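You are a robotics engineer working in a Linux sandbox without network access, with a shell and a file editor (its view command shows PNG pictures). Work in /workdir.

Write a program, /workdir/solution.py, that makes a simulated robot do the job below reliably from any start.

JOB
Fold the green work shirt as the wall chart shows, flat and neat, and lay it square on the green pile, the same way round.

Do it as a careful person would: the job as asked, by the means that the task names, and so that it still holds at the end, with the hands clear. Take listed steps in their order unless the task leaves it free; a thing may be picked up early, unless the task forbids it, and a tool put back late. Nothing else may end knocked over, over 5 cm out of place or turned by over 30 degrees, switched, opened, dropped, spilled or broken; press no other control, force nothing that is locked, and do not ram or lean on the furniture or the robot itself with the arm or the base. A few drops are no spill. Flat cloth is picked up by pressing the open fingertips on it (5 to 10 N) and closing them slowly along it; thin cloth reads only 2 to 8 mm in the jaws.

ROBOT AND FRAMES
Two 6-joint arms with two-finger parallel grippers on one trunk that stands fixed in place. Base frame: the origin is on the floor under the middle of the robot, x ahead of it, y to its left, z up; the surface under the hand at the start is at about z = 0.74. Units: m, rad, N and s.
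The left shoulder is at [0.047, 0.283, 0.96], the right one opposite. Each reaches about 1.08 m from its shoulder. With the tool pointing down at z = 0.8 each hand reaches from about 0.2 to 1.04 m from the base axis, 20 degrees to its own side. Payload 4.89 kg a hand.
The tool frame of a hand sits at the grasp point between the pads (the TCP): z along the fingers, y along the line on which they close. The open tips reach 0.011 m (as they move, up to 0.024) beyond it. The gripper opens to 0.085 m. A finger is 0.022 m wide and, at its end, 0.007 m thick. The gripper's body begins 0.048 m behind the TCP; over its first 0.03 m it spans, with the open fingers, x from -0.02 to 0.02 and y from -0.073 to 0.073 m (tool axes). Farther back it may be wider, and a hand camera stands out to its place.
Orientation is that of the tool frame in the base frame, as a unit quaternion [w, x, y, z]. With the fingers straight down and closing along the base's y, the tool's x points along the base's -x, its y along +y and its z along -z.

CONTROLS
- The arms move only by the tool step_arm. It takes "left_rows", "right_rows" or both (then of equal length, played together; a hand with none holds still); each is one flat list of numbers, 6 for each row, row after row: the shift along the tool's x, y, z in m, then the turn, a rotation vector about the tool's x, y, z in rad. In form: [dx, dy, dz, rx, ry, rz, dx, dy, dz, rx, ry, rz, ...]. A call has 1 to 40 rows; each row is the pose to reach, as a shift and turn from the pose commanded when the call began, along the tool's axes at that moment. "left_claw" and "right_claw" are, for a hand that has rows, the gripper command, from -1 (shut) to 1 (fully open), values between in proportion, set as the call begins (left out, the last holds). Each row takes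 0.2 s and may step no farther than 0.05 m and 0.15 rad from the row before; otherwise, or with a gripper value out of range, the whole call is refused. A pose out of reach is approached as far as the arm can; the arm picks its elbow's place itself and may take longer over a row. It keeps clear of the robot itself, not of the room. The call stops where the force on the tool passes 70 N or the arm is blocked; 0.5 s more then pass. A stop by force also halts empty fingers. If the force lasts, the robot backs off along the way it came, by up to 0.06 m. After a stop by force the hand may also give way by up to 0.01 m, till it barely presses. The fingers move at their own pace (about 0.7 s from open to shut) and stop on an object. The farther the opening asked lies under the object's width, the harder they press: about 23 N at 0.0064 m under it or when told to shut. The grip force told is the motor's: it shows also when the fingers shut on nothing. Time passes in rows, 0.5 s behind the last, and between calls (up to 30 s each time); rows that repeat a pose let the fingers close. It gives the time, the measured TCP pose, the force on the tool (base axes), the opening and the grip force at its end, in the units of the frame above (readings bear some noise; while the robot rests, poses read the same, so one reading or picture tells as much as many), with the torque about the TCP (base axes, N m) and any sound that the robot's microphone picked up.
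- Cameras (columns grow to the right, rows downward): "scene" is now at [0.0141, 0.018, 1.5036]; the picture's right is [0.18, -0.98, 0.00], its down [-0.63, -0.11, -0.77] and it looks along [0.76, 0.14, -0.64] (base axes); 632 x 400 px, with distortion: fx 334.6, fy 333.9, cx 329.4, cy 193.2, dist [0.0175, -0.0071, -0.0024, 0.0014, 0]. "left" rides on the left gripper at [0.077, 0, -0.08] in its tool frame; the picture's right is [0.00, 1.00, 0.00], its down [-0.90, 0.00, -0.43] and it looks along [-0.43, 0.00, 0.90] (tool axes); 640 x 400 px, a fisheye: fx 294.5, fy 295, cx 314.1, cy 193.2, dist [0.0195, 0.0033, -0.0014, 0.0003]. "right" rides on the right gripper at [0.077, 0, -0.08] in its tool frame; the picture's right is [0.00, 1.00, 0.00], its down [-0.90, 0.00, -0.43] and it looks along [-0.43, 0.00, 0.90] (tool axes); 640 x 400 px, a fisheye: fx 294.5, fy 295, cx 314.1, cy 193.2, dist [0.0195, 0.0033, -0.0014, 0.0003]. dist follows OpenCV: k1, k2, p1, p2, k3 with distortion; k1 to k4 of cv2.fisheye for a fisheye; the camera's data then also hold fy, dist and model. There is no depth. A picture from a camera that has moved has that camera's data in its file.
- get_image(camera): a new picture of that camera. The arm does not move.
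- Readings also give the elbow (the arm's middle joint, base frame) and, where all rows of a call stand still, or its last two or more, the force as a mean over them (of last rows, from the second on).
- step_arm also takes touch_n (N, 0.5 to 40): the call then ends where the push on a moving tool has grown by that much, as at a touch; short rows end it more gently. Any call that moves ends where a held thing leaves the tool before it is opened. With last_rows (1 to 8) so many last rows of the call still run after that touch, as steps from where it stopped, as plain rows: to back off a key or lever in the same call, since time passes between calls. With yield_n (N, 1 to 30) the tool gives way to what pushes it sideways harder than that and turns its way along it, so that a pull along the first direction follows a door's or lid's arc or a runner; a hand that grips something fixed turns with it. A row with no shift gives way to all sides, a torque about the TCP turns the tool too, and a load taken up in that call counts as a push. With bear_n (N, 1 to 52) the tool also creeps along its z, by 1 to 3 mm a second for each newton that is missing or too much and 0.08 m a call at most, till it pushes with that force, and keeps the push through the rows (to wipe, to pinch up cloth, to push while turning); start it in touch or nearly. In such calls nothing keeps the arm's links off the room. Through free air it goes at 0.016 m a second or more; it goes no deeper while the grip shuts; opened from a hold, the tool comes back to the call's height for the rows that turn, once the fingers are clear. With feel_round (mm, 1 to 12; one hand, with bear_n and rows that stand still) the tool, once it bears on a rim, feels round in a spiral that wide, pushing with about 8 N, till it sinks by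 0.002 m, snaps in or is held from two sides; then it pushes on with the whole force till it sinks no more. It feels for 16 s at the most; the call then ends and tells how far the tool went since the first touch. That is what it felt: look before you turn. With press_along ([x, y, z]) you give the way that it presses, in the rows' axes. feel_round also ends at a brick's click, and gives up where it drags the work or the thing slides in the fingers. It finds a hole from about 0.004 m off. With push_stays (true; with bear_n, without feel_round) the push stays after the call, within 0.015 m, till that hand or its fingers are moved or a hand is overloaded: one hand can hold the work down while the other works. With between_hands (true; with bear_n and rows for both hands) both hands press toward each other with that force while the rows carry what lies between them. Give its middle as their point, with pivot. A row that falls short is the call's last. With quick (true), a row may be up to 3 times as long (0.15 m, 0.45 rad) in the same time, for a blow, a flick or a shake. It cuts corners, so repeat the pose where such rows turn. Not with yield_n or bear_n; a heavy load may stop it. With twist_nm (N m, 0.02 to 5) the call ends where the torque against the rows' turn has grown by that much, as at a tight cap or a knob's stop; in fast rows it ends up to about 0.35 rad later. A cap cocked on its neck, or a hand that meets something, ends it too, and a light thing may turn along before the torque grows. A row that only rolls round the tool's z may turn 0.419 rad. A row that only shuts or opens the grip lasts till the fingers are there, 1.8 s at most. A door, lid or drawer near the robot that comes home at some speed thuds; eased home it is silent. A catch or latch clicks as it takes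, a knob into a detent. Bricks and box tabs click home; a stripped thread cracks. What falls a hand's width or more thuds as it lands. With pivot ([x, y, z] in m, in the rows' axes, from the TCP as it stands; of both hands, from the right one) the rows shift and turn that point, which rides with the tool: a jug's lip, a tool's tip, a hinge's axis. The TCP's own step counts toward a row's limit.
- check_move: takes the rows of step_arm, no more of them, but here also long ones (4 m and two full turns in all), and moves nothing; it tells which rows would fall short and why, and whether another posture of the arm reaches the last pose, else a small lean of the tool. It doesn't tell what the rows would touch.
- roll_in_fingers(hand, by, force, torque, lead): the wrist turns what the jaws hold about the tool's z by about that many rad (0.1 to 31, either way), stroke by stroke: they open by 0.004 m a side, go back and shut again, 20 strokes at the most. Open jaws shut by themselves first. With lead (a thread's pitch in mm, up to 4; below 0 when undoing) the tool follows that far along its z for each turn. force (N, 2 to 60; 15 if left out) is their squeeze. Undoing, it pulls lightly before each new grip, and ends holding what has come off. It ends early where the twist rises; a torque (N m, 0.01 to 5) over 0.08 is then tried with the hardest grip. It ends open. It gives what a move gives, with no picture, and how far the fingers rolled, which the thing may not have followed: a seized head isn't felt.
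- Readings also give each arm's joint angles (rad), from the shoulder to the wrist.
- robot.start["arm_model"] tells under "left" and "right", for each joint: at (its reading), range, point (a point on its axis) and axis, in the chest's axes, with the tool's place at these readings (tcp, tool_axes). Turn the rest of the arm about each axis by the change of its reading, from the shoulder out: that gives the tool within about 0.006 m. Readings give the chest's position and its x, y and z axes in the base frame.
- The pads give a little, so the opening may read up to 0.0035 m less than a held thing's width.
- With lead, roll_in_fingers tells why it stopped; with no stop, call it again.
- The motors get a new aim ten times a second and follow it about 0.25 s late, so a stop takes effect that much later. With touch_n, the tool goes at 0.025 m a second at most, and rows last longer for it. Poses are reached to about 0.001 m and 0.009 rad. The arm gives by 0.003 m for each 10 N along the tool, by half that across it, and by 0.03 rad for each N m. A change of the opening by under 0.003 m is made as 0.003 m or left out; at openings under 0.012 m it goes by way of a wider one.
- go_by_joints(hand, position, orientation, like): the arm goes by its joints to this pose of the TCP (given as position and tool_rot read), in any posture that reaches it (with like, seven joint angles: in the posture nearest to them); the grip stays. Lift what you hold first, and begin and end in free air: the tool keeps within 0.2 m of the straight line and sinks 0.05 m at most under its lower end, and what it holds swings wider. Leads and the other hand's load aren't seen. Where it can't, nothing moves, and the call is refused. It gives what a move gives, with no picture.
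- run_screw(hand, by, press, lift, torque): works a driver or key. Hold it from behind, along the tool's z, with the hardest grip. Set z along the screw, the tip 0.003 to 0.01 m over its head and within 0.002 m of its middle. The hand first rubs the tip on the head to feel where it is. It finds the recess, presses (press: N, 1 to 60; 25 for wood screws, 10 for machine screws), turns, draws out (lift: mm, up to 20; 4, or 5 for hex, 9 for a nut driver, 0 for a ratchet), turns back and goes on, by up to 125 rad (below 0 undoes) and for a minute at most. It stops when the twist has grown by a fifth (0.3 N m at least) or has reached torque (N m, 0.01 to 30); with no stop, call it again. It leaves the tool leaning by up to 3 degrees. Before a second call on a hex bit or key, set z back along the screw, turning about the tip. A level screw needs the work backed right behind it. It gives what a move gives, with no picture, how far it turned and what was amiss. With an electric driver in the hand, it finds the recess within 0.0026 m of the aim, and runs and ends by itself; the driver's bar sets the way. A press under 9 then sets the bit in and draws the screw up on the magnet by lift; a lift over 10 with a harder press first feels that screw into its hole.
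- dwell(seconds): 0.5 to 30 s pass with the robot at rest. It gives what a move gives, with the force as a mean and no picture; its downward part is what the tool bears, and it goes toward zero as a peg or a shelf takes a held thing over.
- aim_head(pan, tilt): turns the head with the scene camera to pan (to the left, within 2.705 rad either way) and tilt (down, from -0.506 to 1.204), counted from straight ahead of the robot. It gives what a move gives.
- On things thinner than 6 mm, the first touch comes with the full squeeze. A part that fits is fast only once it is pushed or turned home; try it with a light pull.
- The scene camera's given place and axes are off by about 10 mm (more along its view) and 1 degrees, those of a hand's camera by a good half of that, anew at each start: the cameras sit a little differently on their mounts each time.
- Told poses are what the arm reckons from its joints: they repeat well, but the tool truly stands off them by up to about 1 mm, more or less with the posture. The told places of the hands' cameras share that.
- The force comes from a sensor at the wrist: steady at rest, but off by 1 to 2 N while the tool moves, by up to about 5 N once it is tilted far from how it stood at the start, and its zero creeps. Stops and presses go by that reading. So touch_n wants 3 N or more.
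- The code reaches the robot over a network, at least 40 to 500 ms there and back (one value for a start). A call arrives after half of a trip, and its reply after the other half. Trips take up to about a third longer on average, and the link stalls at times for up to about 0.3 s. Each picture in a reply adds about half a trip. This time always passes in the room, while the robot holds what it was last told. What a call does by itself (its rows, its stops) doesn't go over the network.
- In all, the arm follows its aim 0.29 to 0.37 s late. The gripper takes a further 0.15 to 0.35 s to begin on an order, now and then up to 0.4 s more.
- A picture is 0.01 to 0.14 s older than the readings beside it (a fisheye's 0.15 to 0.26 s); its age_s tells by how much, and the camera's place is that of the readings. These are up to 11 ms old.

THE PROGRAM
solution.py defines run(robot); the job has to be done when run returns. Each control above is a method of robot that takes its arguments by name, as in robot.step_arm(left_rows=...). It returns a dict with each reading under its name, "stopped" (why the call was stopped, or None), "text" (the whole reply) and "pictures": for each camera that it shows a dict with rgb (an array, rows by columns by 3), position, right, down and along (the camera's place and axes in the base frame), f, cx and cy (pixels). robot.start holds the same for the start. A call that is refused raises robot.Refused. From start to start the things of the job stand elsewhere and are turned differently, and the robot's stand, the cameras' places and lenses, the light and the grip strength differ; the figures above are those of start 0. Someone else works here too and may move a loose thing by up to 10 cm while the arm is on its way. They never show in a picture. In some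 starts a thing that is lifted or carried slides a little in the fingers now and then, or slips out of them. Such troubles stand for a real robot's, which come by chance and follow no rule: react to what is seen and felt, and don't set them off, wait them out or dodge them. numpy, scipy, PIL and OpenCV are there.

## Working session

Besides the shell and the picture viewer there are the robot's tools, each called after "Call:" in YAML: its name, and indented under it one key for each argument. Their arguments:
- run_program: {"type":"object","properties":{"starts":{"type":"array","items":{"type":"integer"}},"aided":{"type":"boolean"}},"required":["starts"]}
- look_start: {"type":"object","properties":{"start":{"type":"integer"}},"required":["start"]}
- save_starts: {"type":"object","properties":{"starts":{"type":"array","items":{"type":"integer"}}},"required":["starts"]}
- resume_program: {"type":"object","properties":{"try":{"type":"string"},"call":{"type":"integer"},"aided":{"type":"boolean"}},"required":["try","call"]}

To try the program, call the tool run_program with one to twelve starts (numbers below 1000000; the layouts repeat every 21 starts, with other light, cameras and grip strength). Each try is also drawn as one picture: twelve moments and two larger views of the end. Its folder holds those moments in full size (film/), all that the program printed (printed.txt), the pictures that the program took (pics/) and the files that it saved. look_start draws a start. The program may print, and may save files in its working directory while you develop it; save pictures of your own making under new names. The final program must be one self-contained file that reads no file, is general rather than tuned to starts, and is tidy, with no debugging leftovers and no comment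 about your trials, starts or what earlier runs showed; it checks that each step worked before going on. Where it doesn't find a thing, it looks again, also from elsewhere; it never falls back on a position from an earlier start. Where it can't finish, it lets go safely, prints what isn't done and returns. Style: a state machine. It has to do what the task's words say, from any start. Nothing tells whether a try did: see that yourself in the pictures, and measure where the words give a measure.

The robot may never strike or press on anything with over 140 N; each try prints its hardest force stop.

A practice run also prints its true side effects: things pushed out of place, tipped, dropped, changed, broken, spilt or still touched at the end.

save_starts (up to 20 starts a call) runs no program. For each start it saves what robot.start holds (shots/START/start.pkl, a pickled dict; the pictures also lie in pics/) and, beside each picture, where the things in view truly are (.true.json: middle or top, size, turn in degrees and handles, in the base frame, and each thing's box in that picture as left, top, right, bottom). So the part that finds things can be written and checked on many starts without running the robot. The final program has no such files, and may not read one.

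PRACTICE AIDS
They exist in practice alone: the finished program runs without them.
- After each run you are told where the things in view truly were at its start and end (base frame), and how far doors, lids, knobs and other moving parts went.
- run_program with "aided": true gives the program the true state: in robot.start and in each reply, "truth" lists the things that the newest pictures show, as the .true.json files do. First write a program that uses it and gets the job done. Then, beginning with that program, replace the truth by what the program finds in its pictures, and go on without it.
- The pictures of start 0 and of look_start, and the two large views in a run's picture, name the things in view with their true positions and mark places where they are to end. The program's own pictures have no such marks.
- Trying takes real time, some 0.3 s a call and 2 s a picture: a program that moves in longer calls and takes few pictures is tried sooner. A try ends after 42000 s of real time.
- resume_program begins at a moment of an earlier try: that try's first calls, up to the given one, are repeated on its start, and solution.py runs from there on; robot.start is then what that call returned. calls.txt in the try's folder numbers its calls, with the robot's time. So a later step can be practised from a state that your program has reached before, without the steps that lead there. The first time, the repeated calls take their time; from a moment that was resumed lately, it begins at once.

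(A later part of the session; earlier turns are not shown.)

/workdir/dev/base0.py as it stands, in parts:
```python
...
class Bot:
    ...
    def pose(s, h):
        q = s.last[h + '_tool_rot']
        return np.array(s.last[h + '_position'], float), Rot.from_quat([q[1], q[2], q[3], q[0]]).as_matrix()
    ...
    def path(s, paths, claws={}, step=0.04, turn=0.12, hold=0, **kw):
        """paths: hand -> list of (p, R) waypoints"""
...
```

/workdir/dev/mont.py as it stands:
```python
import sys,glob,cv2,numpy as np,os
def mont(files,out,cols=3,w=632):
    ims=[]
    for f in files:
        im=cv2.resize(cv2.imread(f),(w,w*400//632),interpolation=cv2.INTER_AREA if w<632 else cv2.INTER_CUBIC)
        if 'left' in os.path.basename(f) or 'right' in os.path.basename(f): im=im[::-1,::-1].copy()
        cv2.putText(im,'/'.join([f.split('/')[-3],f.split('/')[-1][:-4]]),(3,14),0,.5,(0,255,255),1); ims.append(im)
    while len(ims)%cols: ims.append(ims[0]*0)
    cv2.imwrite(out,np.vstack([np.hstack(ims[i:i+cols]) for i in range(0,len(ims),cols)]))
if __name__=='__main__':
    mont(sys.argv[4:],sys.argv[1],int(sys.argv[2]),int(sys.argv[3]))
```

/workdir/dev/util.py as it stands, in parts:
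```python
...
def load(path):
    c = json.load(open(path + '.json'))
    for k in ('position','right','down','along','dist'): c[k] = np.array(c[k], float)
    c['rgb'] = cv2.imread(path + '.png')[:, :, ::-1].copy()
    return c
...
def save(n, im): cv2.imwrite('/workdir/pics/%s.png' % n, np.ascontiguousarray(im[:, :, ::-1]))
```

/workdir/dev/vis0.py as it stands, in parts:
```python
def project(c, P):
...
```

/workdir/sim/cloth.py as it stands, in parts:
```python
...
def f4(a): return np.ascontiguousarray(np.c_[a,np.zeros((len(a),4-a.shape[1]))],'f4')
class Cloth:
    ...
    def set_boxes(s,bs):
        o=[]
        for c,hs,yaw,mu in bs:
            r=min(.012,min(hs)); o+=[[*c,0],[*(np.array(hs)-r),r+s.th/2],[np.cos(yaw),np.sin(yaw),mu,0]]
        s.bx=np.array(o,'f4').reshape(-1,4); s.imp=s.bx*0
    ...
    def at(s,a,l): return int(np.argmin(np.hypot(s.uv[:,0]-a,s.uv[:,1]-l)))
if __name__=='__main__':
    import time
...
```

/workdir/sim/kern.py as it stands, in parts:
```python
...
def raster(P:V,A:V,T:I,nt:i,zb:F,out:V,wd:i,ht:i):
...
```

```bash
cd /workdir; python - <<'E'
import pickle,json
s=pickle.load(open('shots/9/start.pkl','rb'))
print({k:v for k,v in s.items() if k not in('pictures','arm_model','text')})
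for c in ('scene','left'): print({k:v for k,v in s['pictures'][c].items() if k!='rgb'})
for t in json.load(open('shots/9/pics/000_scene.true.json'))['things']: print(t)
print(s['arm_model']['left'])
E
head -30 runs/005_start16/log.txt | cut -c1-130 | grep -v name
```

```text
{'stopped': None, 'time': 0.0, 'left_position': [0.559, 0.0389, 1.044], 'left_tool_rot': [0.0, 0.0, 1.0, 0.0], 'left_wrist_force': [0.0, 0.0, 0.0], 'left_ft_torque': [0.0, 0.0, 0.0], 'left_gripper_width': 0.0853, 'left_finger_force': 0.0, 'left_joint angles': [0.436, 0.309, 0.0, 1.463, 1.773, 1.571, 0.436], 'left_elbow': [0.174, 0.3592, 1.365], 'right_position': [0.5074, -0.5987, 1.067], 'right_tool_rot': [0.001, -0.001, 1.0, 0.0], 'right_wrist_force': [0.0, 0.0, 0.0], 'right_ft_torque': [0.0, 0.0, 0.0], 'right_gripper_width': 0.0853, 'right_finger_force': 0.1, 'right_joint angles': [-0.663, -0.052, 0.0, 1.817, 1.766, 1.571, -0.663], 'right_elbow': [0.047, -0.401, 1.3841], 'chest position': [0.0, 0.0002, 0.9599], 'chest axes': [[1.0, 0.0004, 0.0], [-0.0004, 1.0, 0.0], [0.0, 0.0, 1.0]], 'head pan, tilt': [-0.389, 0.757]}
{'position': array([ 5.000e-04, -3.550e-02,  1.501e+00]), 'right': array([-0.3793, -0.9253,  0.    ]), 'down': array([-0.6353,  0.2604, -0.7271]), 'along': array([ 0.6728, -0.2758, -0.6866]), 'f': 260.6, 'cx': 329.4, 'cy': 193.2, 'fy': 260.1, 'dist': array([ 0.0175, -0.0071, -0.0024,  0.0014,  0.    ]), 'model': 'radial', 'age_s': 0.018}
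{'position': array([0.4816, 0.0388, 1.1242]), 'right': array([-2.e-03,  1.e+00,  9.e-04]), 'down': array([0.9027, 0.0015, 0.4302]), 'along': array([ 0.4302,  0.0017, -0.9027]), 'f': 294.5, 'cx': 314.1, 'cy': 193.2, 'fy': 295.0, 'dist': array([ 0.0195,  0.0033, -0.0014,  0.0003]), 'model': 'fisheye', 'age_s': 0.21}
{'name': 'green work shirt', 'centre': [0.812, -0.308, 0.781], 'corners': [[0.668, -0.327, 0.752], [0.846, -0.417, 0.769], [0.942, -0.253, 0.742], [0.781, -0.193, 0.751]], 'top_z': 0.881, 'own_corners': [[0.67, -0.324, 0.742], [0.805, -0.291, 0.741], [0.765, -0.414, 0.743], [0.717, -0.265, 0.741]], 'lies_open': 0.13, 'neck': [0.944, -0.259, 0.749], 'box': [290, 156, 343, 208]}
{'name': 'brass bushing', 'centre': [0.58, 0.055, 0.75], 'size': [0.032, 0.032, 0.02], 'yaw': -90.0, 'tilt': 0, 'foot_top_z': [0.74, 0.76], 'box': [233, 248, 243, 258]}
{'name': 'bracket', 'centre': [0.52, 0.125, 0.749], 'size': [0.052, 0.036, 0.019], 'yaw': -90.0, 'tilt': 0, 'foot_top_z': [0.74, 0.759], 'box': [206, 266, 227, 285]}
{'name': 'black pulley', 'centre': [0.635, 0.125, 0.749], 'size': [0.044, 0.044, 0.018], 'yaw': -90.0, 'tilt': 0, 'foot_top_z': [0.74, 0.758], 'box': [206, 240, 222, 254]}
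{'name': 'red clamp', 'centre': [0.7, 0.055, 0.749], 'size': [0.042, 0.026, 0.018], 'yaw': -90.0, 'tilt': 0, 'foot_top_z': [0.74, 0.758], 'box': [225, 221, 239, 233]}
{'name': 'blue box inner wall', 'centre': [0.645, 0.202, 0.741], 'handles': [[0.645, 0.186, 0.741]], 'moves': 'turns', 'axis': [-1.0, 0.0, 0.0], 'pivot': [0.645, 0.226, 0.741], 'now': -0.0, 'shut_open': [90.0, 0.0], 'box': [182, 232, 199, 278]}
{'name': 'nylon wheel', 'centre': [0.76, 0.125, 0.75], 'size': [0.036, 0.036, 0.02], 'yaw': -90.0, 'tilt': 0, 'foot_top_z': [0.74, 0.76], 'box': [205, 216, 216, 226]}
{'name': 'blue box wall top', 'centre': [0.645, 0.229, 0.741], 'moves': 'turns', 'axis': [-1.0, 0.0, 0.0], 'pivot': [0.645, 0.233, 0.741], 'now': -0.0, 'shut_open': [90.0, 0.0], 'box': [180, 235, 182, 279]}
{'name': 'blue box left front ear', 'centre': [0.529, 0.256, 0.741], 'handles': [[0.539, 0.233, 0.741]], 'moves': 'turns', 'axis': [-1.0, 0.0, 0.0], 'pivot': [0.528, 0.285, 0.741], 'now': -0.0, 'shut_open': [90.0, 0.0], 'box': [160, 280, 182, 300]}
{'name': 'blue box front wall', 'centre': [0.645, 0.257, 0.741], 'moves': 'turns', 'axis': [-1.0, 0.0, 0.0], 'pivot': [0.645, 0.282, 0.741], 'now': -0.0, 'shut_open': [90.0, 0.0], 'box': [162, 235, 181, 286]}
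{'name': 'blue box right front ear', 'centre': [0.761, 0.256, 0.741], 'handles': [[0.757, 0.233, 0.741]], 'moves': 'turns', 'axis': [-1.0, 0.0, 0.0], 'pivot': [0.762, 0.285, 0.741], 'now': -0.0, 'shut_open': [90.0, 0.0], 'box': [164, 227, 182, 240]}
{'name': 'folded green shirt', 'centre': [0.771, -0.797, 0.769], 'size': [0.286, 0.372, 0.02], 'yaw': -87.0, 'tilt': 0, 'foot_top_z': [0.76, 0.779], 'box': [376, 137, 458, 190]}
{'name': 'blue box left side', 'centre': [0.529, 0.369, 0.741], 'moves': 'turns', 'axis': [0.0, 1.0, 0.0], 'pivot': [0.553, 0.369, 0.741], 'now': 0.0, 'shut_open': [90.0, 0.0], 'box': [92, 285, 161, 324]}
{'at': [0.4372, 0.30962, 0.0, 1.46346, 1.77291, 1.57045, 0.43703], 'range': [[-2.96706, 2.96706], [-1.65806, 1.95477], [0.0, 0.0], [0.03491, 2.86234], [-1.15192, 4.76475], [-2.96706, 2.96706], [-3.05433, 3.05433]], 'point': [[0.06, 0.42, 0.0], [0.0016, 0.295, 0.0], [0.0016, 0.295, 0.0], [0.1744, 0.3588, 0.4048], [0.5223, 0.1962, 0.326], [0.4685, 0.0812, 0.326], [0.5591, 0.0388, 0.226]], 'axis': [[0.0, 0.0, -1.0], [0.4234, 0.906, 0.0], [0.0, 0.0, 0.0], [0.4234, 0.906, 0.0], [-0.4234, -0.906, 0.0], [0.906, -0.4234, -0.0002], [0.0003, 0.0002, 1.0]], 'slides': [False, False, False, False, False, False, False], 'tcp': [0.559, 0.0388, 0.084], 'tool_axes': [[-1.0, 0.0001, 0.0003], [0.0001, 1.0, -0.0002], [-0.0003, -0.0002, -1.0]]}
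start 1798422337.512270 t=0.0 wall=0 None 
   left [0.5194, 0.2121, 1.1064] F[0.0, 0.0, 0.0] w0.0852 ff0.1 
   right [0.6582, -0.3496, 1.1158] F[0.0, 0.0, 0.0] w0.0852 ff0.0
at t=6.7 wall=61 None 
   left [0.8355, -0.0923, 0.7667] F[0.7, 0.4, 5.2] w0.0461 ff1.9 
   right [0.6097, -0.2857, 1.1001] F[-0.4, -0.5, 0.5] w0.0852 ff0.0
shut t=13.3 wall=428 None 
   left [0.8359, -0.0929, 0.7682] F[0.2, 0.2, 5.7] w0.0068 ff12.2 
   right [0.6097, -0.2857, 1.1001] F[-0.4, -0.7, 0.2] w0.0852 ff0.1
lifted t=16.5 wall=573 None 
   left [0.6425, -0.1193, 1.4483] F[2.2, 0.0, -3.0] w0.0065 ff11.9 
   right [0.6099, -0.2858, 1.1] F[-0.1, -0.6, 0.6] w0.0852 ff0.1
tail t=19.3 wall=695 None 
   left [0.6398, 0.1838, 1.1198] F[1.0, 0.1, -1.8] w0.006 ff10.2 
   right [0.6099, -0.2857, 1.1001] F[0.1, -0.7, 0.7] w0.0852 ff0.1
at t=22.3 wall=824 None 
   left [0.64, 0.1833, 1.1197] F[1.2, 0.6, -1.9] w0.006 ff10.5 
   right [0.6022, -0.0982, 0.7649] F[0.2, -0.8, 2.4] w0.0452 ff0.5
shut t=24.7 wall=932 None 
   left [0.6398, 0.1833, 1.1198] F[1.2, 0.5, -2.0] w0.006 ff10.6 
   right [0.6023, -0.0982, 0.7671] F[0.0, 0.1, 5.3] w0.0048 ff3.4
spread t=27.7 wall=1086 None 
   left [0.5212, 0.2787, 1.3013] F[0.1, -0.8, -0.8] w0.006 ff9.9 
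```

```bash
cd /workdir; python dev/mont.py pics/m0.png 3 632 shots/{9,7,10}/pics/000_scene.png shots/{9,7,10}/pics/000_right.png; ls runs/005_start16/film
```

```text
00_0s.png
01_7s.png
02_19s.png
03_25s.png
04_28s.png
05_40s.png
06_47s.png
07_52s.png
08_59s.png
09_64s.png
10_70s.png
11_71s.png
```

View /workdir/pics/m0.png

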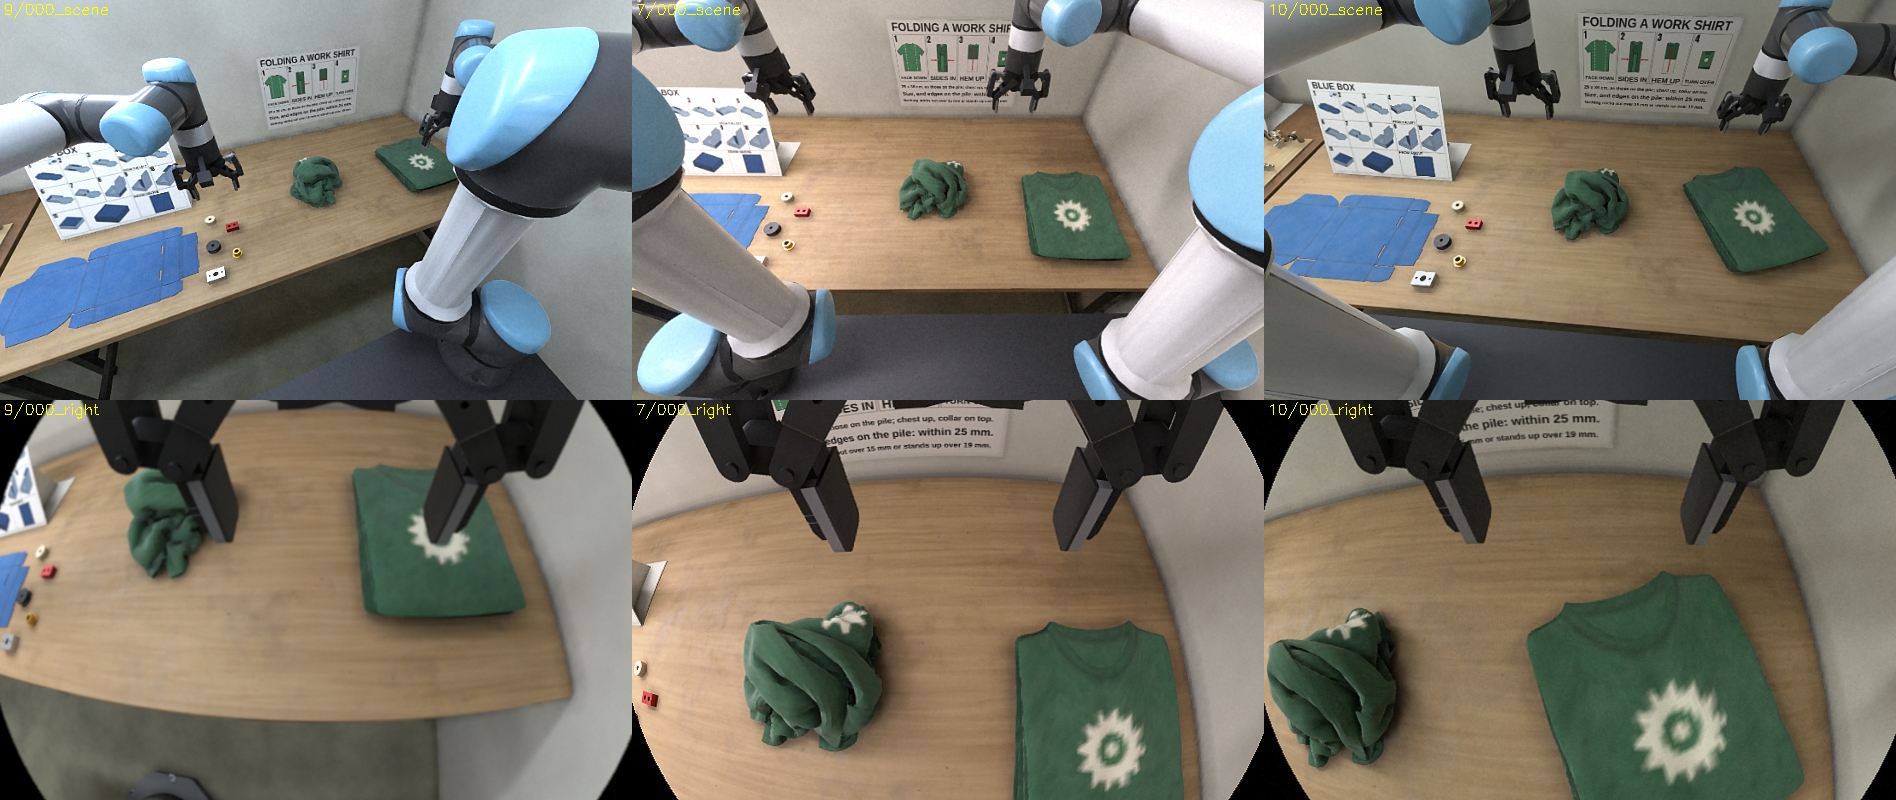

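```bash
mkdir -p /workdir/src; cd /workdir/src; cat > s1_geom.py <<'E'
"""Fold the green work shirt as the wall chart shows and lay it square on the green pile."""
import cv2
import numpy as np
from scipy.optimize import least_squares
from scipy.spatial.transform import Rotation

LEFT, RIGHT = 'left', 'right'
HANDS = (LEFT, RIGHT)
SIDE = {LEFT: 1.0, RIGHT: -1.0}
OTHER = {LEFT: RIGHT, RIGHT: LEFT}
TABLE = 0.74


# ---------------------------------------------------------------- geometry

def vec(*values):
    return np.array(values, float)


def norm(v):
    return float(np.linalg.norm(v))


def unit(v):
    return np.asarray(v, float) / (norm(v) + 1e-12)


def heading(angle):
    return vec(np.cos(angle), np.sin(angle))


def angle_of(v):
    return float(np.arctan2(v[1], v[0]))


def left_of(v):
    return vec(-v[1], v[0])


def wrap(angle, period=2 * np.pi):
    return (angle + period / 2) % period - period / 2


def above(xy, height):
    """The point that lies a given height over a place on the table."""
    return vec(xy[0], xy[1], TABLE + height)


def turn(rotation_vector):
    return Rotation.from_rotvec(rotation_vector).as_matrix()


def turn_between(a, b):
    return Rotation.from_matrix(a.T @ b).as_rotvec()


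def tool_frame(yaw, lean=(0.0, 0.0)):
    """Fingers down, turned by yaw, then leant so that they point along the level vector lean (rad)."""
    lean = np.asarray(lean, float)
    axis = np.stack([lean[..., 1], -lean[..., 0], 0 * lean[..., 0]], -1)
    c, s = np.cos(yaw), np.sin(yaw)
    return turn(axis) @ np.array([[-c, -s, 0], [-s, c, 0], [0, 0, -1]])


# ---------------------------------------------------------------- the arms

UPPER_ARM, FOREARM, WRIST, TOOL, WRIST_OFFSET = 0.425, 0.392, 0.100, 0.242, 0.134
STRETCH = 0.806
BALL_RADII = vec(0.06, 0.06, 0.065, 0.065, 0.05, 0.045, 0.045, 0.05, 0.05, 0.05, 0.05,
                 0.05, 0.045, 0.042, 0.04, 0.024, 0.024, 0.027, 0.012)


def arm_base(hand):
    return vec(0.06, 0.42 * SIDE[hand], 0.96)


def span(hand, point):
    """Level distance of a point from the arm's base."""
    return norm(np.asarray(point)[:2] - arm_base(hand)[:2])


def arm_shape(hand, position, frames):
    """For several tool frames at one place: balls that cover the arm, its stretch and two wrist angles."""
    s, base, up = SIDE[hand], arm_base(hand), vec(0, 0, 1)
    x, y, z = frames[:, :, 0], frames[:, :, 1], frames[:, :, 2]
    hub = position - TOOL * z
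    w = hub - base
    r = np.sqrt(np.maximum(w[:, 0] ** 2 + w[:, 1] ** 2 - WRIST_OFFSET ** 2, 1e-6))
    azimuth = np.arctan2(w[:, 1], w[:, 0]) + s * np.arctan2(WRIST_OFFSET, r)
    out = np.stack([np.cos(azimuth), np.sin(azimuth), 0 * r], 1)
    inner = s * np.stack([out[:, 1], -out[:, 0], 0 * r], 1)
    pitch = np.arctan2((z * out).sum(1), -z[:, 2])
    link = out * np.cos(pitch)[:, None] + up * np.sin(pitch)[:, None]
    a, b = r - WRIST * np.cos(pitch), w[:, 2] - WRIST * np.sin(pitch)
    stretch = np.hypot(a, b)
    bend = np.arccos(np.clip((stretch ** 2 - UPPER_ARM ** 2 - FOREARM ** 2) / (2 * UPPER_ARM * FOREARM), -1, 1))
    lift = np.arctan2(a, b) - np.arctan2(FOREARM * np.sin(bend), UPPER_ARM + FOREARM * np.cos(bend))
    elbow = base + UPPER_ARM * (out * np.sin(lift)[:, None] + up * np.cos(lift)[:, None])
    knuckle = hub - WRIST * link
    wrist = knuckle - WRIST_OFFSET * inner
    sideways = (z * inner).sum(1)
    roll = np.arctan2(-(x * np.cross(z, link)).sum(1), -(x * link).sum(1))
    balls = [base + 0.137 * inner + t * (elbow - base) for t in (0.3, 0.65, 1)]
    balls += [elbow + t * (wrist - elbow) for t in (0, 0.25, 0.5, 0.75, 1)]
    balls += [(wrist + knuckle) / 2, knuckle, hub - 0.02 * z, hub + 0.04 * z]
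    balls += [position - d * z for d in (0.15, 0.11, 0.075)]
    balls += [position - 0.055 * z + d * y for d in (-0.04, 0.04)]
    balls += [position + 0.085 * x - 0.09 * z, position - 0.01 * z]
    return np.stack(balls, 1), stretch, sideways, roll
E
cat > s3_motion.py <<'E'


# ---------------------------------------------------------------- motion

class Trouble(Exception):
    """A step did not come out as it should."""


class Aim:
    """A waypoint: where the TCP goes, its yaw, the lean wished for and the way it may lean otherwise."""

    def __init__(self, position, yaw, lean=(0.0, 0.0), level=False):
        self.position, self.yaw, self.lean, self.level = np.asarray(position, float), yaw, vec(*lean), level


LEANS = np.array([(0.0, 0.0)] + [size * heading(a) for size in np.arange(0.12, 1.5, 0.12)
                                 for a in np.linspace(0, 2 * np.pi, 8 + 2 * int(size * 14), endpoint=False)])


class Arms:
    """Plans and plays the moves of both arms, clear of the room and of each other."""

    def __init__(self, robot, room):
        self.robot, self.room, self.state = robot, room, dict(robot.start)
        self.position, self.frame, self.yaw, self.lean, self.opening = {}, {}, {}, {}, {}
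        for hand in HANDS:
            self.read_pose(hand)
            self.opening[hand] = self.width(hand)

    def read_pose(self, hand):
        w, x, y, z = self.state[hand + '_tool_rot']
        frame = Rotation.from_quat([x, y, z, w]).as_matrix()
        lean = unit(frame[:2, 2]) * np.arccos(np.clip(-frame[2, 2], -1, 1))
        yaw = angle_of(-(turn([-lean[1], lean[0], 0]) @ frame)[:, 0])
        last = self.yaw.get(hand, 0.0)
        self.position[hand], self.frame[hand] = vec(*self.state[hand + '_position']), frame
        self.yaw[hand], self.lean[hand] = last + wrap(yaw - last), lean

    def width(self, hand):
        return self.state[hand + '_gripper_width']

    def force(self, hand):
        return vec(*self.state[hand + '_wrist_force'])

    def holds(self, hand):
        return 0.0008 < self.width(hand) < 0.03

    def balls(self, hand):
        return arm_shape(hand, self.position[hand], self.frame[hand][None])[0][0]

    def best_lean(self, hand, aim, others, previous=None):
        """The lean that suits a waypoint best: (lean, the arm's balls, shortfall in m, cost)."""
        if aim.level:
            leans = np.arange(-1.0, 1.01, 0.05)[:, None] * heading(aim.yaw)
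        else:
            leans = np.vstack([LEANS, aim.lean])
        balls, stretch, sideways, roll = arm_shape(hand, aim.position, tool_frame(aim.yaw, leans))
        gap = self.room.clearance(balls[:, :-1]) - BALL_RADII[:-1]
        short = np.maximum(stretch - STRETCH, 0) * 3 + np.maximum(0.27 - stretch, 0) + np.maximum(-gap.min(1), 0)
        unwound = roll + 2 * np.pi * np.round((angle_of(aim.position - arm_base(hand)) - aim.yaw - roll) / (2 * np.pi))
        short += 0.2 * np.maximum(abs(sideways) - 0.88, 0) + 0.1 * np.maximum(abs(unwound) - 2.98, 0)
        crowding = np.maximum(0.015 - gap.min(1), 0)
        if others is not None:
            squares = (balls ** 2).sum(2)[:, :, None] + (others ** 2).sum(1) - 2 * balls @ others.T
            apart = (np.sqrt(np.maximum(squares, 0)) - BALL_RADII[:, None] - BALL_RADII).min((1, 2))
            short += np.maximum(0.015 - apart, 0)
            crowding += 0.5 * np.maximum(0.05 - apart, 0)
        cost = 200 * short + 12 * crowding + 8 * np.maximum(stretch - 0.78, 0) + ((leans - aim.lean) ** 2).sum(1)
        if previous is not None:
            cost += 0.3 * ((leans - previous) ** 2).sum(1)
        best = np.argmin(cost)
        return leans[best], balls[best], short[best], cost[best]

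    def settle(self, aims, previous=None):
        """Leans for the hands at one waypoint each: (leans, shortfall, cost)."""
        balls = {hand: None if hand in aims else self.balls(hand) for hand in HANDS}
        order = list(aims) * 2
        found = {}
        for hand in order[:2 * len(aims) - 1]:
            found[hand] = self.best_lean(hand, aims[hand], balls[OTHER[hand]], previous and previous[hand])
            balls[hand] = found[hand][1]
        return ({hand: f[0] for hand, f in found.items()},
                sum(f[2] for f in found.values()), sum(f[3] for f in found.values()))

    def move(self, paths, opening=None, speed=0.4, rest=0, wait=0, **options):
        """Take the hands through their waypoints together, after wait and before rest still rows."""
        track = {hand: [(self.position[hand], self.yaw[hand], self.lean[hand])] * (1 + wait) for hand in paths}
        step, swing = speed * 0.2, 0.14 if options else 0.36
        for aims in zip(*paths.values()):
            aims = dict(zip(paths, aims))
            begin = {hand: track[hand][-1] for hand in paths}
            legs = int(np.ceil(max(max(norm(aim.position - begin[hand][0]) / 0.2, abs(aim.yaw - begin[hand][1]), 0.01)
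                                   for hand, aim in aims.items())))
            for leg in range(1, legs + 1):
                t = leg / legs
                now = {hand: Aim(begin[hand][0] * (1 - t) + aim.position * t, begin[hand][1] * (1 - t) + aim.yaw * t,
                                 aim.lean * t, aim.level and leg == legs) for hand, aim in aims.items()}
                last = {hand: track[hand][-1] for hand in paths}
                leans = self.settle(now, {hand: last[hand][2] for hand in paths})[0]
                ends = {hand: (now[hand].position, now[hand].yaw, leans[hand]) for hand in paths}
                rows = max(max(norm(ends[hand][0] - last[hand][0]) / step,
                               np.hypot(ends[hand][1] - last[hand][1], norm(ends[hand][2] - last[hand][2])) / swing)
                           for hand in paths)
                rows = max(1, int(np.ceil(rows - 0.03)))
                for hand in paths:
                    track[hand] += [tuple(a + (b - a) * row / rows for a, b in zip(last[hand], ends[hand]))
                                    for row in range(1, rows + 1)]
        self.play({hand: track[hand][1:] + track[hand][-1:] * rest for hand in paths}, opening or {}, options)

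    def play(self, track, opening, options):
        for first in range(0, len(next(iter(track.values()))), 40):
            call, quick = dict(options), False
            for hand, poses in track.items():
                origin, frame = self.position[hand], self.frame[hand]
                rows = np.array([np.r_[frame.T @ (p - origin), turn_between(frame, tool_frame(yaw, lean))]
                                 for p, yaw, lean in poses[first:first + 40]])
                steps = np.diff(np.vstack([np.zeros(6), rows]), axis=0).reshape(-1, 2, 3)
                quick |= bool((np.linalg.norm(steps, axis=2) > [0.049, 0.148]).any())
                call[hand + '_rows'] = rows.ravel().tolist()
                if hand in opening:
                    call[hand + '_claw'] = float(np.clip(opening[hand] / 0.0425 - 1, -1, 1))
            if quick:
                call['quick'] = True
            self.state.update(self.robot.step_arm(**call))
            self.opening.update(opening)
            astray = False
            for hand, poses in track.items():
                position, yaw, lean = poses[first:first + 40][-1]
                self.yaw[hand] = yaw
                astray |= norm(vec(*self.state[hand + '_position']) - position) > 0.025
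                if options or astray or self.state['stopped']:
                    self.read_pose(hand)
                else:
                    self.position[hand], self.lean[hand], self.frame[hand] = position, lean, tool_frame(yaw, lean)
            if (astray or self.state['stopped']) and not options:
                raise Trouble(self.state['stopped'] or 'a hand fell short of its aim')

    def here(self, hand, shift=(0.0, 0.0, 0.0)):
        return Aim(self.position[hand] + shift, self.yaw[hand], self.lean[hand])
E
cd ../sim; cat > world.py <<'E'
import sys,json,pickle,os,numpy as np,cv2
from cloth import *
exec(open('/workdir/src/s1_geom.py').read())
exec(open('/workdir/dev/vis0.py').read())
def rays(c,W,H):
    u,v=np.meshgrid(np.arange(W),np.arange(H)); x,y=(u-c['cx'])/c['f'],(v-c['cy'])/c['fy']; k=c['dist']
    if c['model']=='fisheye':
        r=np.hypot(x,y)+1e-9; t=r.copy()
        for _ in range(4): t=r/(1+t*t*(k[0]+t*t*(k[1]+t*t*(k[2]+t*t*k[3]))))
        return np.dstack([x/r*np.sin(t),y/r*np.sin(t),np.cos(t)]).astype('f4')
    p=cv2.undistortPoints(np.dstack([x,y]).reshape(-1,1,2),np.eye(3),np.array(k)).reshape(H,W,2); d=np.dstack([p,x*0+1])
    return (d/np.linalg.norm(d,axis=2,keepdims=True)).astype('f4')
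def tube(a,b,r,n=8):
    a,b=np.array(a,float),np.array(b,float); d=unit(b-a); e=unit(np.cross(d,[.31,.17,.9])); g=np.cross(d,e); L=norm(b-a); m=max(2,int(L/.06)+1)
    prof=[(-r,0),(-.7*r,.7*r)]+[(L*k/(m-1),r) for k in range(m)]+[(L+.7*r,.7*r),(L+r,0)]; an=np.arange(n)*2*np.pi/n
    P=np.vstack([a+d*t+q*(np.outer(np.cos(an),e)+np.outer(np.sin(an),g)) for t,q in prof])
    return P,np.array([t for i in range(len(prof)-1) for j in range(n) for t in([i*n+j,i*n+(j+1)%n,i*n+n+j],[i*n+(j+1)%n,i*n+n+(j+1)%n,i*n+n+j])])
def slab(c,R,hs,st=.03):
    P=[];T=[];o=0
    for ax in range(3):
        i,j=(ax+1)%3,(ax+2)%3; a,b=[np.linspace(-hs[k],hs[k],int(2*hs[k]/st)+2) for k in(i,j)]
        for sg in(-1,1):
            q=np.zeros((len(a),len(b),3)); q[...,ax]=sg*hs[ax]; q[...,i]=a[:,None]; q[...,j]=b; k=np.arange(len(a)*len(b)).reshape(len(a),-1)+o
            T+=[np.stack([k[:-1,:-1],k[1:,:-1],k[1:,1:]],-1).reshape(-1,3),np.stack([k[:-1,:-1],k[1:,1:],k[:-1,1:]],-1).reshape(-1,3)]; P.append(q.reshape(-1,3)); o+=k.size
    return np.vstack(P)@R.T+c,np.vstack(T)
COL=np.array([[0,0,0],[62,110,75],[62,110,75],[35,33,33],[200,200,200],[90,130,205],[200,60,55],[230,230,225],[60,60,70],[30,62,40]],'f4')
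def shade(P,T):
    N=np.zeros_like(P); fn=np.cross(P[T[:,1]]-P[T[:,0]],P[T[:,2]]-P[T[:,0]])
    for k in range(3): np.add.at(N,T[:,k],fn)
    return .5+.55*abs(N@unit([-.35,.45,.8]))/(np.linalg.norm(N,axis=1)+1e-12)
HEAP={}
def heap(par,seed):
    fn='/tmp/heap_%s_%d.npy'%('_'.join('%s%g'%k for k in sorted(par.items())),seed)
    if not os.path.exists(fn):
        rg=np.random.RandomState(seed); c=Cloth(**par); c.x[:,2]=.745; c.set_boxes([([0,0,.64],[2,2,.1],0,.5)]); k=c.at(rg.uniform(.01,.05)*(1 if seed<100 else -1),rg.uniform(.50,.54)); c.w[k]=0
        for v,T in(((0,0,.5),1.3),((0,0,0),1),((0,0,-.2),2.2),((.11,rg.uniform(-.02,.02),-.1),1.7)):
            c.v[k,:3]=v
            for _ in range(round(T/.02)): c.frame()
        c.w[k]=1
        for _ in range(60): c.frame()
        x=c.x.copy(); x[:,:2]-=(x[:,:2].max(0)+x[:,:2].min(0))/2; np.save(fn,x)
    return np.load(fn)
class Sim:
    class Refused(Exception): pass
    def __init__(s,n,out=None,seed=None,par={},bias=1.,mut=.5):
        seed=n if seed is None else seed; s.rg=rg=np.random.RandomState(seed); s.out=out; s.t=0; s.warn=[]; s.film=[]; s.ncall=0; s.slips=[]
        st=pickle.load(open(f'/workdir/shots/{n%21}/start.pkl','rb')); T={}
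        for cam in('scene','left','right'): T.update({t['name']:t for t in json.load(open(f'/workdir/shots/{n%21}/pics/000_{cam}.true.json'))['things'] if t['name'] not in T or t['centre'][2]>T[t['name']]['centre'][2]})
        cl=T['red clamp']['centre']; s.xf,s.yp=cl[0]-.26,cl[1]-.021; s.yw=s.yp-1.054; p=T['folded green shirt']; s.pile=(vec(*p['centre'][:2]),np.radians(p['yaw']+90)); s.mut=mut
        s.parts=[(vec(s.xf+a,s.yp+b,.75),r,k) for a,b,r,k in((.26,.021,.018,6),(.14,.021,.016,7),(.08,.091,.024,7),(.195,.091,.022,8),(.32,.091,.018,7))]; s.rub=np.zeros(5)
        s.par={'Lb':.02,**par}; s.c=c=Cloth(**s.par); sh=T['green work shirt']; a=angle_of(vec(*sh['neck'][:2])-sh['centre'][:2])
        c.x[:,:3]=heap(s.par,seed%7+(100 if seed>=1000 else 0))[:,:3]@turn([0,0,a]).T+[*sh['centre'][:2],0]; s.boxes(); s.quiet=99
        s.cams={k:{q:v for q,v in st['pictures'][k].items() if q!='rgb'} for k in st['pictures']}; s.ray={}
        s.err={k:(rg.randn(3)*.0035*bias*(1.7 if k=='scene' else 1),turn(rg.randn(3)*.006*bias*(1.7 if k=='scene' else 1))) for k in s.cams}
        s.head=st['head pan, tilt']; s.cmd={h:(vec(*st[h+'_position']),tool_frame(0.)) for h in HANDS}; s.f1=dict(s.cmd); s.pose=dict(s.cmd)
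        s.wid={h:.085 for h in HANDS}; s.goal=dict(s.wid); s.gt={h:0 for h in HANDS}; s.grip={h:None for h in HANDS}; s.minw={h:0 for h in HANDS}; s.lost=False
        s.wood=cv2.GaussianBlur(rg.randn(1500,1500).astype('f4'),(0,0),5,sigmaY=1.5)*.35+1; s.pilemesh=None
        s.start=s.reply(pictures={k:s.picture(k) for k in s.cams})
    def boxes(s):
        s.c.set_boxes([([s.xf+.5,0,.70],[.5,2,.04],0,s.mut),([*s.pile[0],.73],[.172,.14,.049],s.pile[1],.6),([s.xf+1,0,1],[.2,2,1],0,.3),([.5,s.yw-.2,1],[1,.2,1],0,.3),([-.13,0,.4],[.3,.6,.4],0,.3)]+[(p-[0,0,.02],[r,r,.03],0,.4) for p,r,k in s.parts])
    def say(s,m):
        if not any(w.split(' @')[0]==m.split(' @')[0] for w in s.warn[-6:]): s.warn.append('%s @%.1f'%(m,s.t))
    def ground(s,p):
        d=(p[:2]-s.pile[0])@turn([0,0,s.pile[1]])[:2,:2]
        return .779 if abs(d[0])<.175 and abs(d[1])<.143 else .74 if p[0]>s.xf else 0
    def press(s,h,pose=None):
        p,R=pose or s.pose[h]; F=0
        for sg in(-1,1):
            t=p+R@[0,sg*(s.wid[h]/2+.003),.024-.013*(s.wid[h]/.085)**2]; g=s.ground(t)
            if t[2]<g+.04 and not s.grip[h]:
                k=(np.hypot(*(s.c.x[:,:2]-t[:2]).T)<.015)&(s.c.x[:,2]<g+.16); lay=[]
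                for u in s.c.uv[k]:
                    if all(norm(u-v)>.032 for v in lay): lay.append(u)
                g+=min(len(lay)*.0028,.02)
            F=max(F,(g-t[2])/.0003)
        return F
    def close(s,h):
        p,R=s.pose[h]; c=s.c; a=s.wid[h]/2+.003; tip=p+R@[0,0,.024-.013*(s.wid[h]/.085)**2]; F=s.press(h)
        if F>1:
            ey=unit(R[:,1]*[1,1,0]); ex=np.cross(ey,[0,0,-1]); Q=np.c_[ex,ey,[0,0,1]]; tip[2]=s.ground(tip); l=(c.x[:,:3]-tip)@Q
            k=np.where((abs(l[:,0])<.0115)&(abs(l[:,1])<a+.003)&(l[:,2]<.13)&(l[:,2]>-.004)&(c.w>0))[0]
            if len(k) and np.ptp(l[k,1])>.008:
                l=l[k]; l[:,2]=np.minimum(l[:,2],.012+.3*(l[:,2]-.012)); s.grip[h]=dict(k=k,l=l,a=a,Q=R.T@Q,o=R.T@(tip-p),x0=(c.x[k,:3]-p)@R); c.w[k]=0
                s.minw[h]=min(.0015+.0005*len(k),.02)
    def tick(s):
        c=s.c; busy=False; s.t+=.02
        for h in HANDS:
            for src,dst in((s.cmd,s.f1),(s.f1,s.pose)):
                (p,R),(p0,R0)=src[h],dst[h]
                if norm(p-p0)>2e-5 or abs(R-R0).max()>1e-4: dst[h]=(p0+(p-p0)*.24,R0@turn(turn_between(R0,R)*.24)); busy|=bool(s.grip[h])
            if s.t>s.gt[h]:
                w=s.wid[h]; g=max(s.goal[h],s.minw[h])
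                if s.goal[h]<.01 and w>.012 and not s.grip[h] and s.gt[h]>=0: s.close(h); s.gt[h]=-1; g=s.minw[h]
                s.wid[h]=w+np.clip(g-w,-.0016,.0024); busy|=w!=s.wid[h] and bool(s.grip[h])
                if s.grip[h] and s.goal[h]>.012 and s.wid[h]>s.minw[h]+.006: s.drop(h)
            G=s.grip[h]
            if G and s.slips and s.t>s.slips[0] and s.pose[h][0][2]>.85: s.slips.pop(0); s.drop(h); s.lost=True; s.say('SLIP'); G=None
            if G:
                u=np.clip((s.wid[h]-s.minw[h])/(2*G['a']-.006-s.minw[h]),0,1); cs=.13+.87*u; sn=np.sqrt(1-cs*cs); l=G['l']; y=np.clip(l[:,1]/G['a'],-1,1)
                q=np.c_[l[:,0],l[:,1]*cs+np.clip(y*3,-1,1)*l[:,2]*sn*.7,(1-abs(y))*G['a']*sn+l[:,2]*(cs+.3*sn)]@G['Q'].T+G['o']; q=q+(G['x0']-q)*max(0,4*u-3)
                p,R=s.pose[h]; c.v[G['k'],:3]=(p+q@R.T-c.x[G['k'],:3])/.02
        if all(s.grip.values()):
            a,b=[s.grip[h]['k'] for h in HANDS]; ex=(np.linalg.norm(c.x[a][:,None,:3]-c.x[b][:,:3],axis=2)-np.linalg.norm(c.uv[a][:,None]-c.uv[b],axis=2)).max(); s.taut=ex
            if ex>.012: s.say('overstretch %d'%(ex*100))
            if ex>.035: s.drop(RIGHT); s.lost=True
        if busy: s.quiet=0
        if s.quiet<25:
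            c.imp[:]=0; c.frame(); v=np.linalg.norm(c.v,axis=1); s.quiet=s.quiet+1 if v.mean()<.012 and np.percentile(v,98)<.05 else 0
            s.rub+=np.hypot(*c.imp[15::3,:2].T)*.02
    def drop(s,h): s.c.w[s.grip[h]['k']]=1; s.grip[h]=None; s.minw[h]=0; s.quiet=0
    def idle(s,T):
        for _ in range(round(T/.02)): s.tick()
    def shape(s,h,pose=None):
        p,R=pose or s.pose[h]; return [x[0] for x in arm_shape(h,p,R[None])]
    def check(s):
        B={}
        for h in HANDS:
            b,d,sw,roll=s.shape(h,s.cmd[h]); B[h]=b; r=BALL_RADII-.004
            if d>.815: s.say(f'{h} REACH')
            if abs(sw)>.97: s.say(f'{h} wrist singular')
            if abs(roll)>3.05: s.say(f'{h} ROLL limit')
            if (b[:-1,2]-r[:-1]<[s.ground(q) for q in b[:-1]]).any(): s.say(f'{h} HITS table/pile')
            if (b[:,0]+r>s.xf+.8).any() or (b[:,1]-r<s.yw).any(): s.say(f'{h} HITS wall')
            if ((b[:,1]+r>s.yp+.18)&(b[:,0]+r>s.xf+.42)&(b[:,0]-r<s.xf+.62)&(b[:,2]-r<.96)).any(): s.say(f'{h} HITS sign')
            if ((b[:,0]-r<.17)&(b[:,2]-r<.8)).any(): s.say(f'{h} HITS platform')
            for p,q,k in s.parts:
                if (np.linalg.norm(b-p,axis=1)<r+q).any() or norm(s.cmd[h][0]-p-[0,0,.015])<q+.02: s.say(f'{h} HITS part')
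        if (np.linalg.norm(B[LEFT][:,None]-B[RIGHT],axis=2)-r-r[:,None]).min()<0: s.say('ARMS COLLIDE')
    def step_arm(s,quick=False,bear_n=None,touch_n=None,press_along=None,**k):
        rows={h:np.reshape(k[h+'_rows'],(-1,6)) for h in HANDS if h+'_rows' in k}; m=3 if quick else 1; n=len(next(iter(rows.values()))); assert 1<=n<=40 and not(quick and bear_n)
        for r in rows.values():
            q=np.vstack([np.zeros(6),r]); assert len(r)==n and np.linalg.norm(np.diff(q[:,:3],axis=0),axis=1).max()<=.05*m+1e-9,'shift'
            assert all(norm(turn_between(turn(a[3:]),turn(b[3:])))<=.15*m+1e-9 for a,b in zip(q,q[1:])),'turn'
        s.idle(.2); s.lost=False; s.ncall+=1; o=dict(s.cmd); stop=None
        if bear_n:
            for _ in range(150):
                go=[h for h in rows if abs(s.press(h,s.cmd[h])-bear_n)>1]
                if not go: break
                for h in go:
                    p,R=s.cmd[h]; s.cmd[h]=(p+R@(vec(0,0,1) if press_along is None else vec(*press_along))*(.0004 if s.press(h,s.cmd[h])<bear_n else -.0004),R)
                s.tick()
            s.idle(.2); o=dict(s.cmd)
        for h in rows:
            if h+'_claw' in k:
                g=(k[h+'_claw']+1)*.0425
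                if g!=s.goal[h]: s.goal[h]=g; s.gt[h]=s.t+.3
        for i in range(n):
            a=dict(s.cmd); b={h:(o[h][0]+o[h][1]@r[i,:3],o[h][1]@turn(r[i,3:])) for h,r in rows.items()}; rv={h:turn_between(a[h][1],b[h][1]) for h in rows}
            N=max(10,int(max(norm(b[h][0]-a[h][0]) for h in rows)/.0005)) if touch_n else 10
            for j in range(1,N+1):
                for h in rows: s.cmd[h]=(a[h][0]+(b[h][0]-a[h][0])*j/N,a[h][1]@turn(rv[h]*j/N))
                s.tick()
                if touch_n and max(s.press(h,s.cmd[h]) for h in rows)>touch_n: stop='touch'; break
            if i==0 and not any(r[0].any() and abs(r[0]).max()>1e-6 for r in rows.values()) and any(h+'_claw' in k for h in rows):
                while any(abs(s.wid[h]-max(s.goal[h],s.minw[h]))>1e-6 for h in rows): s.tick()
            s.check()
            for h in rows:
                if s.press(h)>30: s.say(f'{h} presses hard')
            if s.lost: stop='the held thing left the tool'
            if stop: break
        s.idle(.7); return s.reply(stopped=stop)
    def check_move(s,**k): return s.reply()
    def dwell(s,seconds): s.idle(seconds+.4); return s.reply()
    def aim_head(s,pan,tilt): s.head=[pan,tilt]; s.idle(1.2); return s.reply()
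    def get_image(s,camera): s.idle(.24); p=s.picture(camera); s.idle(.26); return s.reply(pictures={camera:p})
    def reply(s,**k):
        r={'stopped':None,'time':s.t,'head pan, tilt':s.head,'pictures':{},'text':'',**k}
        for h in HANDS:
            p,R=s.pose[h]; q=Rotation.from_matrix(R).as_quat(); F=s.press(h)
            r.update({h+'_position':list((p+[0,0,min(F,30)*.0003]).round(4)),h+'_tool_rot':list(q[[3,0,1,2]].round(3)),h+'_gripper_width':round(s.wid[h],4),h+'_finger_force':20.*(s.goal[h]<.01),h+'_wrist_force':[0,0,F-(.8 if s.grip[h] else 0)]})
        return r
    def meshes(s,arms=True):
        c=s.c; M=[(c.x[:,:3].astype(float),c.T,1,c.uv)]
        if s.pilemesh is None:
            k=((abs(c.uv[:,0])<.152)&(c.uv[:,1]>.297))[c.T].all(1); uv=np.clip(c.uv,[-.14,.31],[.14,1]); R=turn([0,0,s.pile[1]])
            s.pilemesh=[(np.c_[uv[:,1]-.487,-uv[:,0],uv[:,0]*0+.779]@R.T+[*s.pile[0],0],c.T[k],2,uv),(*slab(vec(*s.pile[0],.758)-R[:,0]*.017,R,[.158,.139,.018]),9,None),(*slab(vec(*s.pile[0],.75),R,[.176,.141,.009]),9,None),(*slab(vec(s.xf+.205,s.yp+.4,.741),np.eye(3),[.17,.245,.001]),5,None),(*slab(vec(s.xf+.47,s.yp+.39,.845),turn([0,.35,0]),[.002,.2,.11]),7,None),(*slab(vec(-.03,0,.79),np.eye(3),[.2,.6,.01],.08),8,None)]+[(*slab(p,np.eye(3),[r*.8,r,.01]),k,None) for p,r,k in s.parts]
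        M+=s.pilemesh
        for h in HANDS if arms else():
            b=s.shape(h)[0]; p,R=s.pose[h]; w=s.wid[h]/2; e=.024-.013*(w/.0425)**2
            M+=[(*tube(b[i],b[j],r),k,None) for i,j,r,k in((0,2,.055,4),(2,3,.06,5),(3,7,.04,4),(7,9,.04,5),(9,10,.04,8),(10,12,.036,8))]+[(*slab(p-R[:,2]*.085,R,[.018,.04,.035],.02),3,None)]
            for g in(-1,1): M+=[(*slab(p+R@[0,g*(w+.0035),e-.022],R,[.011,.0035,.022],.012),3,None),(*tube(p+R@[0,g*(w+.018),e-.048],p+R@[0,g*.04,-.085],.012),3,None)]
        return M
    def render(s,c,W,H,arms=True,debug=False):
        key=(c['f'],W)
        if key not in s.ray: s.ray[key]=rays(c,W,H)
        D=s.ray[key]@np.array([c['right'],c['down'],c['along']],'f4'); o=c['position'].astype('f4'); zb=np.full((H,W),9,'f4'); im=np.zeros((H,W,3),'f4')+[78,78,60]
        for ax,val,col in((0,s.xf+.8,[170,165,155]),(1,s.yw,[150,148,140]),(2,.74,None)):
            t=(val-o[ax])/(D[...,ax]+1e-9); X,Y=o[0]+t*D[...,0],o[1]+t*D[...,1]; k=(t>0)&(t<zb)
            if col is None: k&=(X>s.xf)&(Y<s.yp+.85); col=(cv2.remap(s.wood,(Y*500+750).astype('f4'),(X*500).astype('f4'),1)[k][:,None]*np.array([175,135,95],'f4'))
            zb[k]=t[k]; im[k]=col
        out=np.zeros((H,W,4),'f4'); Ps=[];As=[];Ts=[];n=0
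        for P,T,k,uv in s.meshes(arms): Ps.append(P); Ts.append(T+n); n+=len(P); As.append(np.c_[P[:,:2]*0 if uv is None else uv,shade(P,T),np.full(len(P),k)])
        P=np.vstack(Ps); d=P-c['position']; r=np.linalg.norm(d,axis=1)
        if c['model']=='fisheye':
            x,y,z=d@c['right'],d@c['down'],d@c['along']; q=np.hypot(x,y)+1e-9; t=np.arctan2(q,z); k=c['dist']; g=t*(1+t*t*(k[0]+t*t*(k[1]+t*t*k[2])))/q; u,v=x*g*c['f']+c['cx'],y*g*c['fy']+c['cy']; r[t>1.5]=-1
        else: u,v=project(c,P); r[(u==-1)&(v==-1)]=-1
        T=np.ascontiguousarray(np.vstack(Ts),'i4'); raster(f4(np.c_[u,v,r]),f4(np.vstack(As)),T,T.size,zb,out,W,H)
        m=out[...,3]!=0; a=out[m]; k=np.round(abs(a[:,3])).astype(int); col=COL[k]; x,y=a[:,0],a[:,1]-.479; r=np.hypot(x,y); front=a[:,3]<0
        col[((k==1)&front|(k==2))&(r<.052+.009*np.sin(12*np.arctan2(y,x)))&((r>.022)|(r<.009))]=[205,200,180]
        if debug: col[(k==1)&~front]=[70,120,150]; col[k==2]=[120,120,60]; col[(k==1)&((a[:,1]<.012)|(abs(abs(x)-.143)<.002))]*=1.6
        im[m]=col*a[:,2:3]
        if debug: e=cv2.dilate(zb,np.ones((3,3)))-zb; im[(e>.0028)&m&(e>.006*zb)]*=.55
        else:
            if c['model']=='fisheye': im[s.ray[key][...,2]<np.cos(1.13)]=0
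            im=cv2.GaussianBlur(im,(0,0),.7)+s.rg.standard_normal((H,W,1))*2
        return np.clip(im,0,255).astype('u1')
    def picture(s,k):
        c=dict(s.cams[k])
        if k=='scene':
            a,t=s.head; R=turn([0,0,a]); c['position']=R@[.02,0,0]+[0,0,1.503]; A=np.array([[0,-1,0],[-np.sin(t),0,-np.cos(t)],[np.cos(t),0,-np.sin(t)]])@R.T
        else: p,R=s.pose[k]; c['position']=p+R@[.077,0,-.08]; A=np.array([[0,1,0],[-.9027,0,-.4302],[-.4302,0,.9027]])@R.T
        c['right'],c['down'],c['along']=A; t=dict(c); e,E=s.err[k]; t['position']=c['position']+e@A; t['right'],t['down'],t['along']=E@A
        c['rgb']=s.render(t,632 if k=='scene' else 640,400)
        if s.out and s.t>0 and os.environ.get('PICS'): cv2.imwrite('%s/%03d_%s.png'%(s.out,s.ncall,k),c['rgb'][...,::-1])
        return c
    def snap(s,tag='',view='top',at=None,zoom=1.):
        g=vec(s.xf+.33,s.yp-.47,.74) if at is None else vec(*at)
        if view=='top': A=np.array([[0,-1,0],[-1,0,0],[0,0,-1.]]); d=2.5
        else: a,t={'front':(0,.25),'side':(-1.5,.12),'iso':(-.6,.55)}[view]; A=np.array([[0,-1,0],[-np.sin(t),0,-np.cos(t)],[np.cos(t),0,-np.sin(t)]])@turn([0,0,a]).T; d=2.5; g=g+[0,0,.3*(at is None)]
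        im=s.render(dict(position=g-A[2]*d,right=A[0],down=A[1],along=A[2],f=1000.*zoom,fy=1000.*zoom,cx=230,cy=180,dist=np.zeros(5),model='radial'),460,360,False,True)
        for h in HANDS:
            p,R=s.pose[h]; q=[(x-g+A[2]*d)@A.T for x in(p+R[:,2]*.02,p-R[:,2]*.06,p-R[:,2]*.06+R[:,0]*.04)]; q=np.int32([x[:2]/x[2]*1000*zoom+[230,180] for x in q]); cv2.polylines(im,[q],False,(255,0,0) if h==LEFT else (255,0,255),2)
        cv2.putText(im,'%s %.0fs'%(tag,s.t),(4,16),0,.5,(255,255,0),1); s.film.append(im)
    def score(s):
        x=s.c.x; R=turn([0,0,s.pile[1]])[:2,:2]; uv=s.c.uv; a,b,n=s.c.at(0,.35),s.c.at(0,.6),s.c.at(0,.652); yaw=angle_of(x[b]-x[a]); q=(x[:,:2]-s.pile[0])@R
        ed=np.array([-.18-q[:,0].min(),q[:,0].max()-.18,-.143-q[:,1].min(),q[:,1].max()-.143])*1000; (_,wh,an)=cv2.minAreaRect(x[:,:2].copy()); hull=cv2.contourArea(cv2.convexHull(x[:,:2].copy()))
        k=(abs(uv[:,0])<.1)&(uv[:,1]>.35); top=np.median(x[k,2]); up=x[k,2].mean()>x[(abs(uv[:,0])<.1)&(uv[:,1]<.27),2].mean()
        ok=up and abs(ed).max()<25 and abs(min(wh)-.286)<.025 and abs(max(wh)-.36)<.025 and abs(wrap(yaw-s.pile[1]))<.3 and x[:,2].max()-top<.019 and hull/wh[0]/wh[1]>.88
        return '%s up=%d size %.0fx%.0f fill %.2f edges(n,f,r,l) %s yaw %.1f collar %.0f bump %.0f t=%.0f rub %s'%('OK ' if ok else 'BAD',up,min(wh)*1000,max(wh)*1000,hull/wh[0]/wh[1],ed.round(),np.degrees(wrap(yaw-s.pile[1])),q[n,1]*1000,(x[:,2].max()-top)*1000,s.t,s.rub.max().round(3))
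def sheet(ims,fn,cols=4):
    ims=list(ims)
    while len(ims)%cols: ims.append(ims[0]*0)
    cv2.imwrite(fn,np.vstack([np.hstack(ims[i:i+cols]) for i in range(0,len(ims),cols)])[...,::-1])
if __name__=='__main__':
    import time
    t=time.time(); s=Sim(10); print(time.time()-t,np.ptp(s.c.x,axis=0)); t=time.time(); s.picture('left'); print(time.time()-t)
    for v in('top','front','side','iso'): s.snap(v,v)
    sheet([cv2.resize(s.start['pictures'][k]['rgb'][::g,::g],(460,360)) for k,g in(('scene',1),('left',-1),('right',-1))]+s.film,'/workdir/pics/a.png')
E
python world.py
```

```text
2.790005922317505 [0.30672342 0.30875534 0.07619303 0.        ]
0.07485055923461914
```

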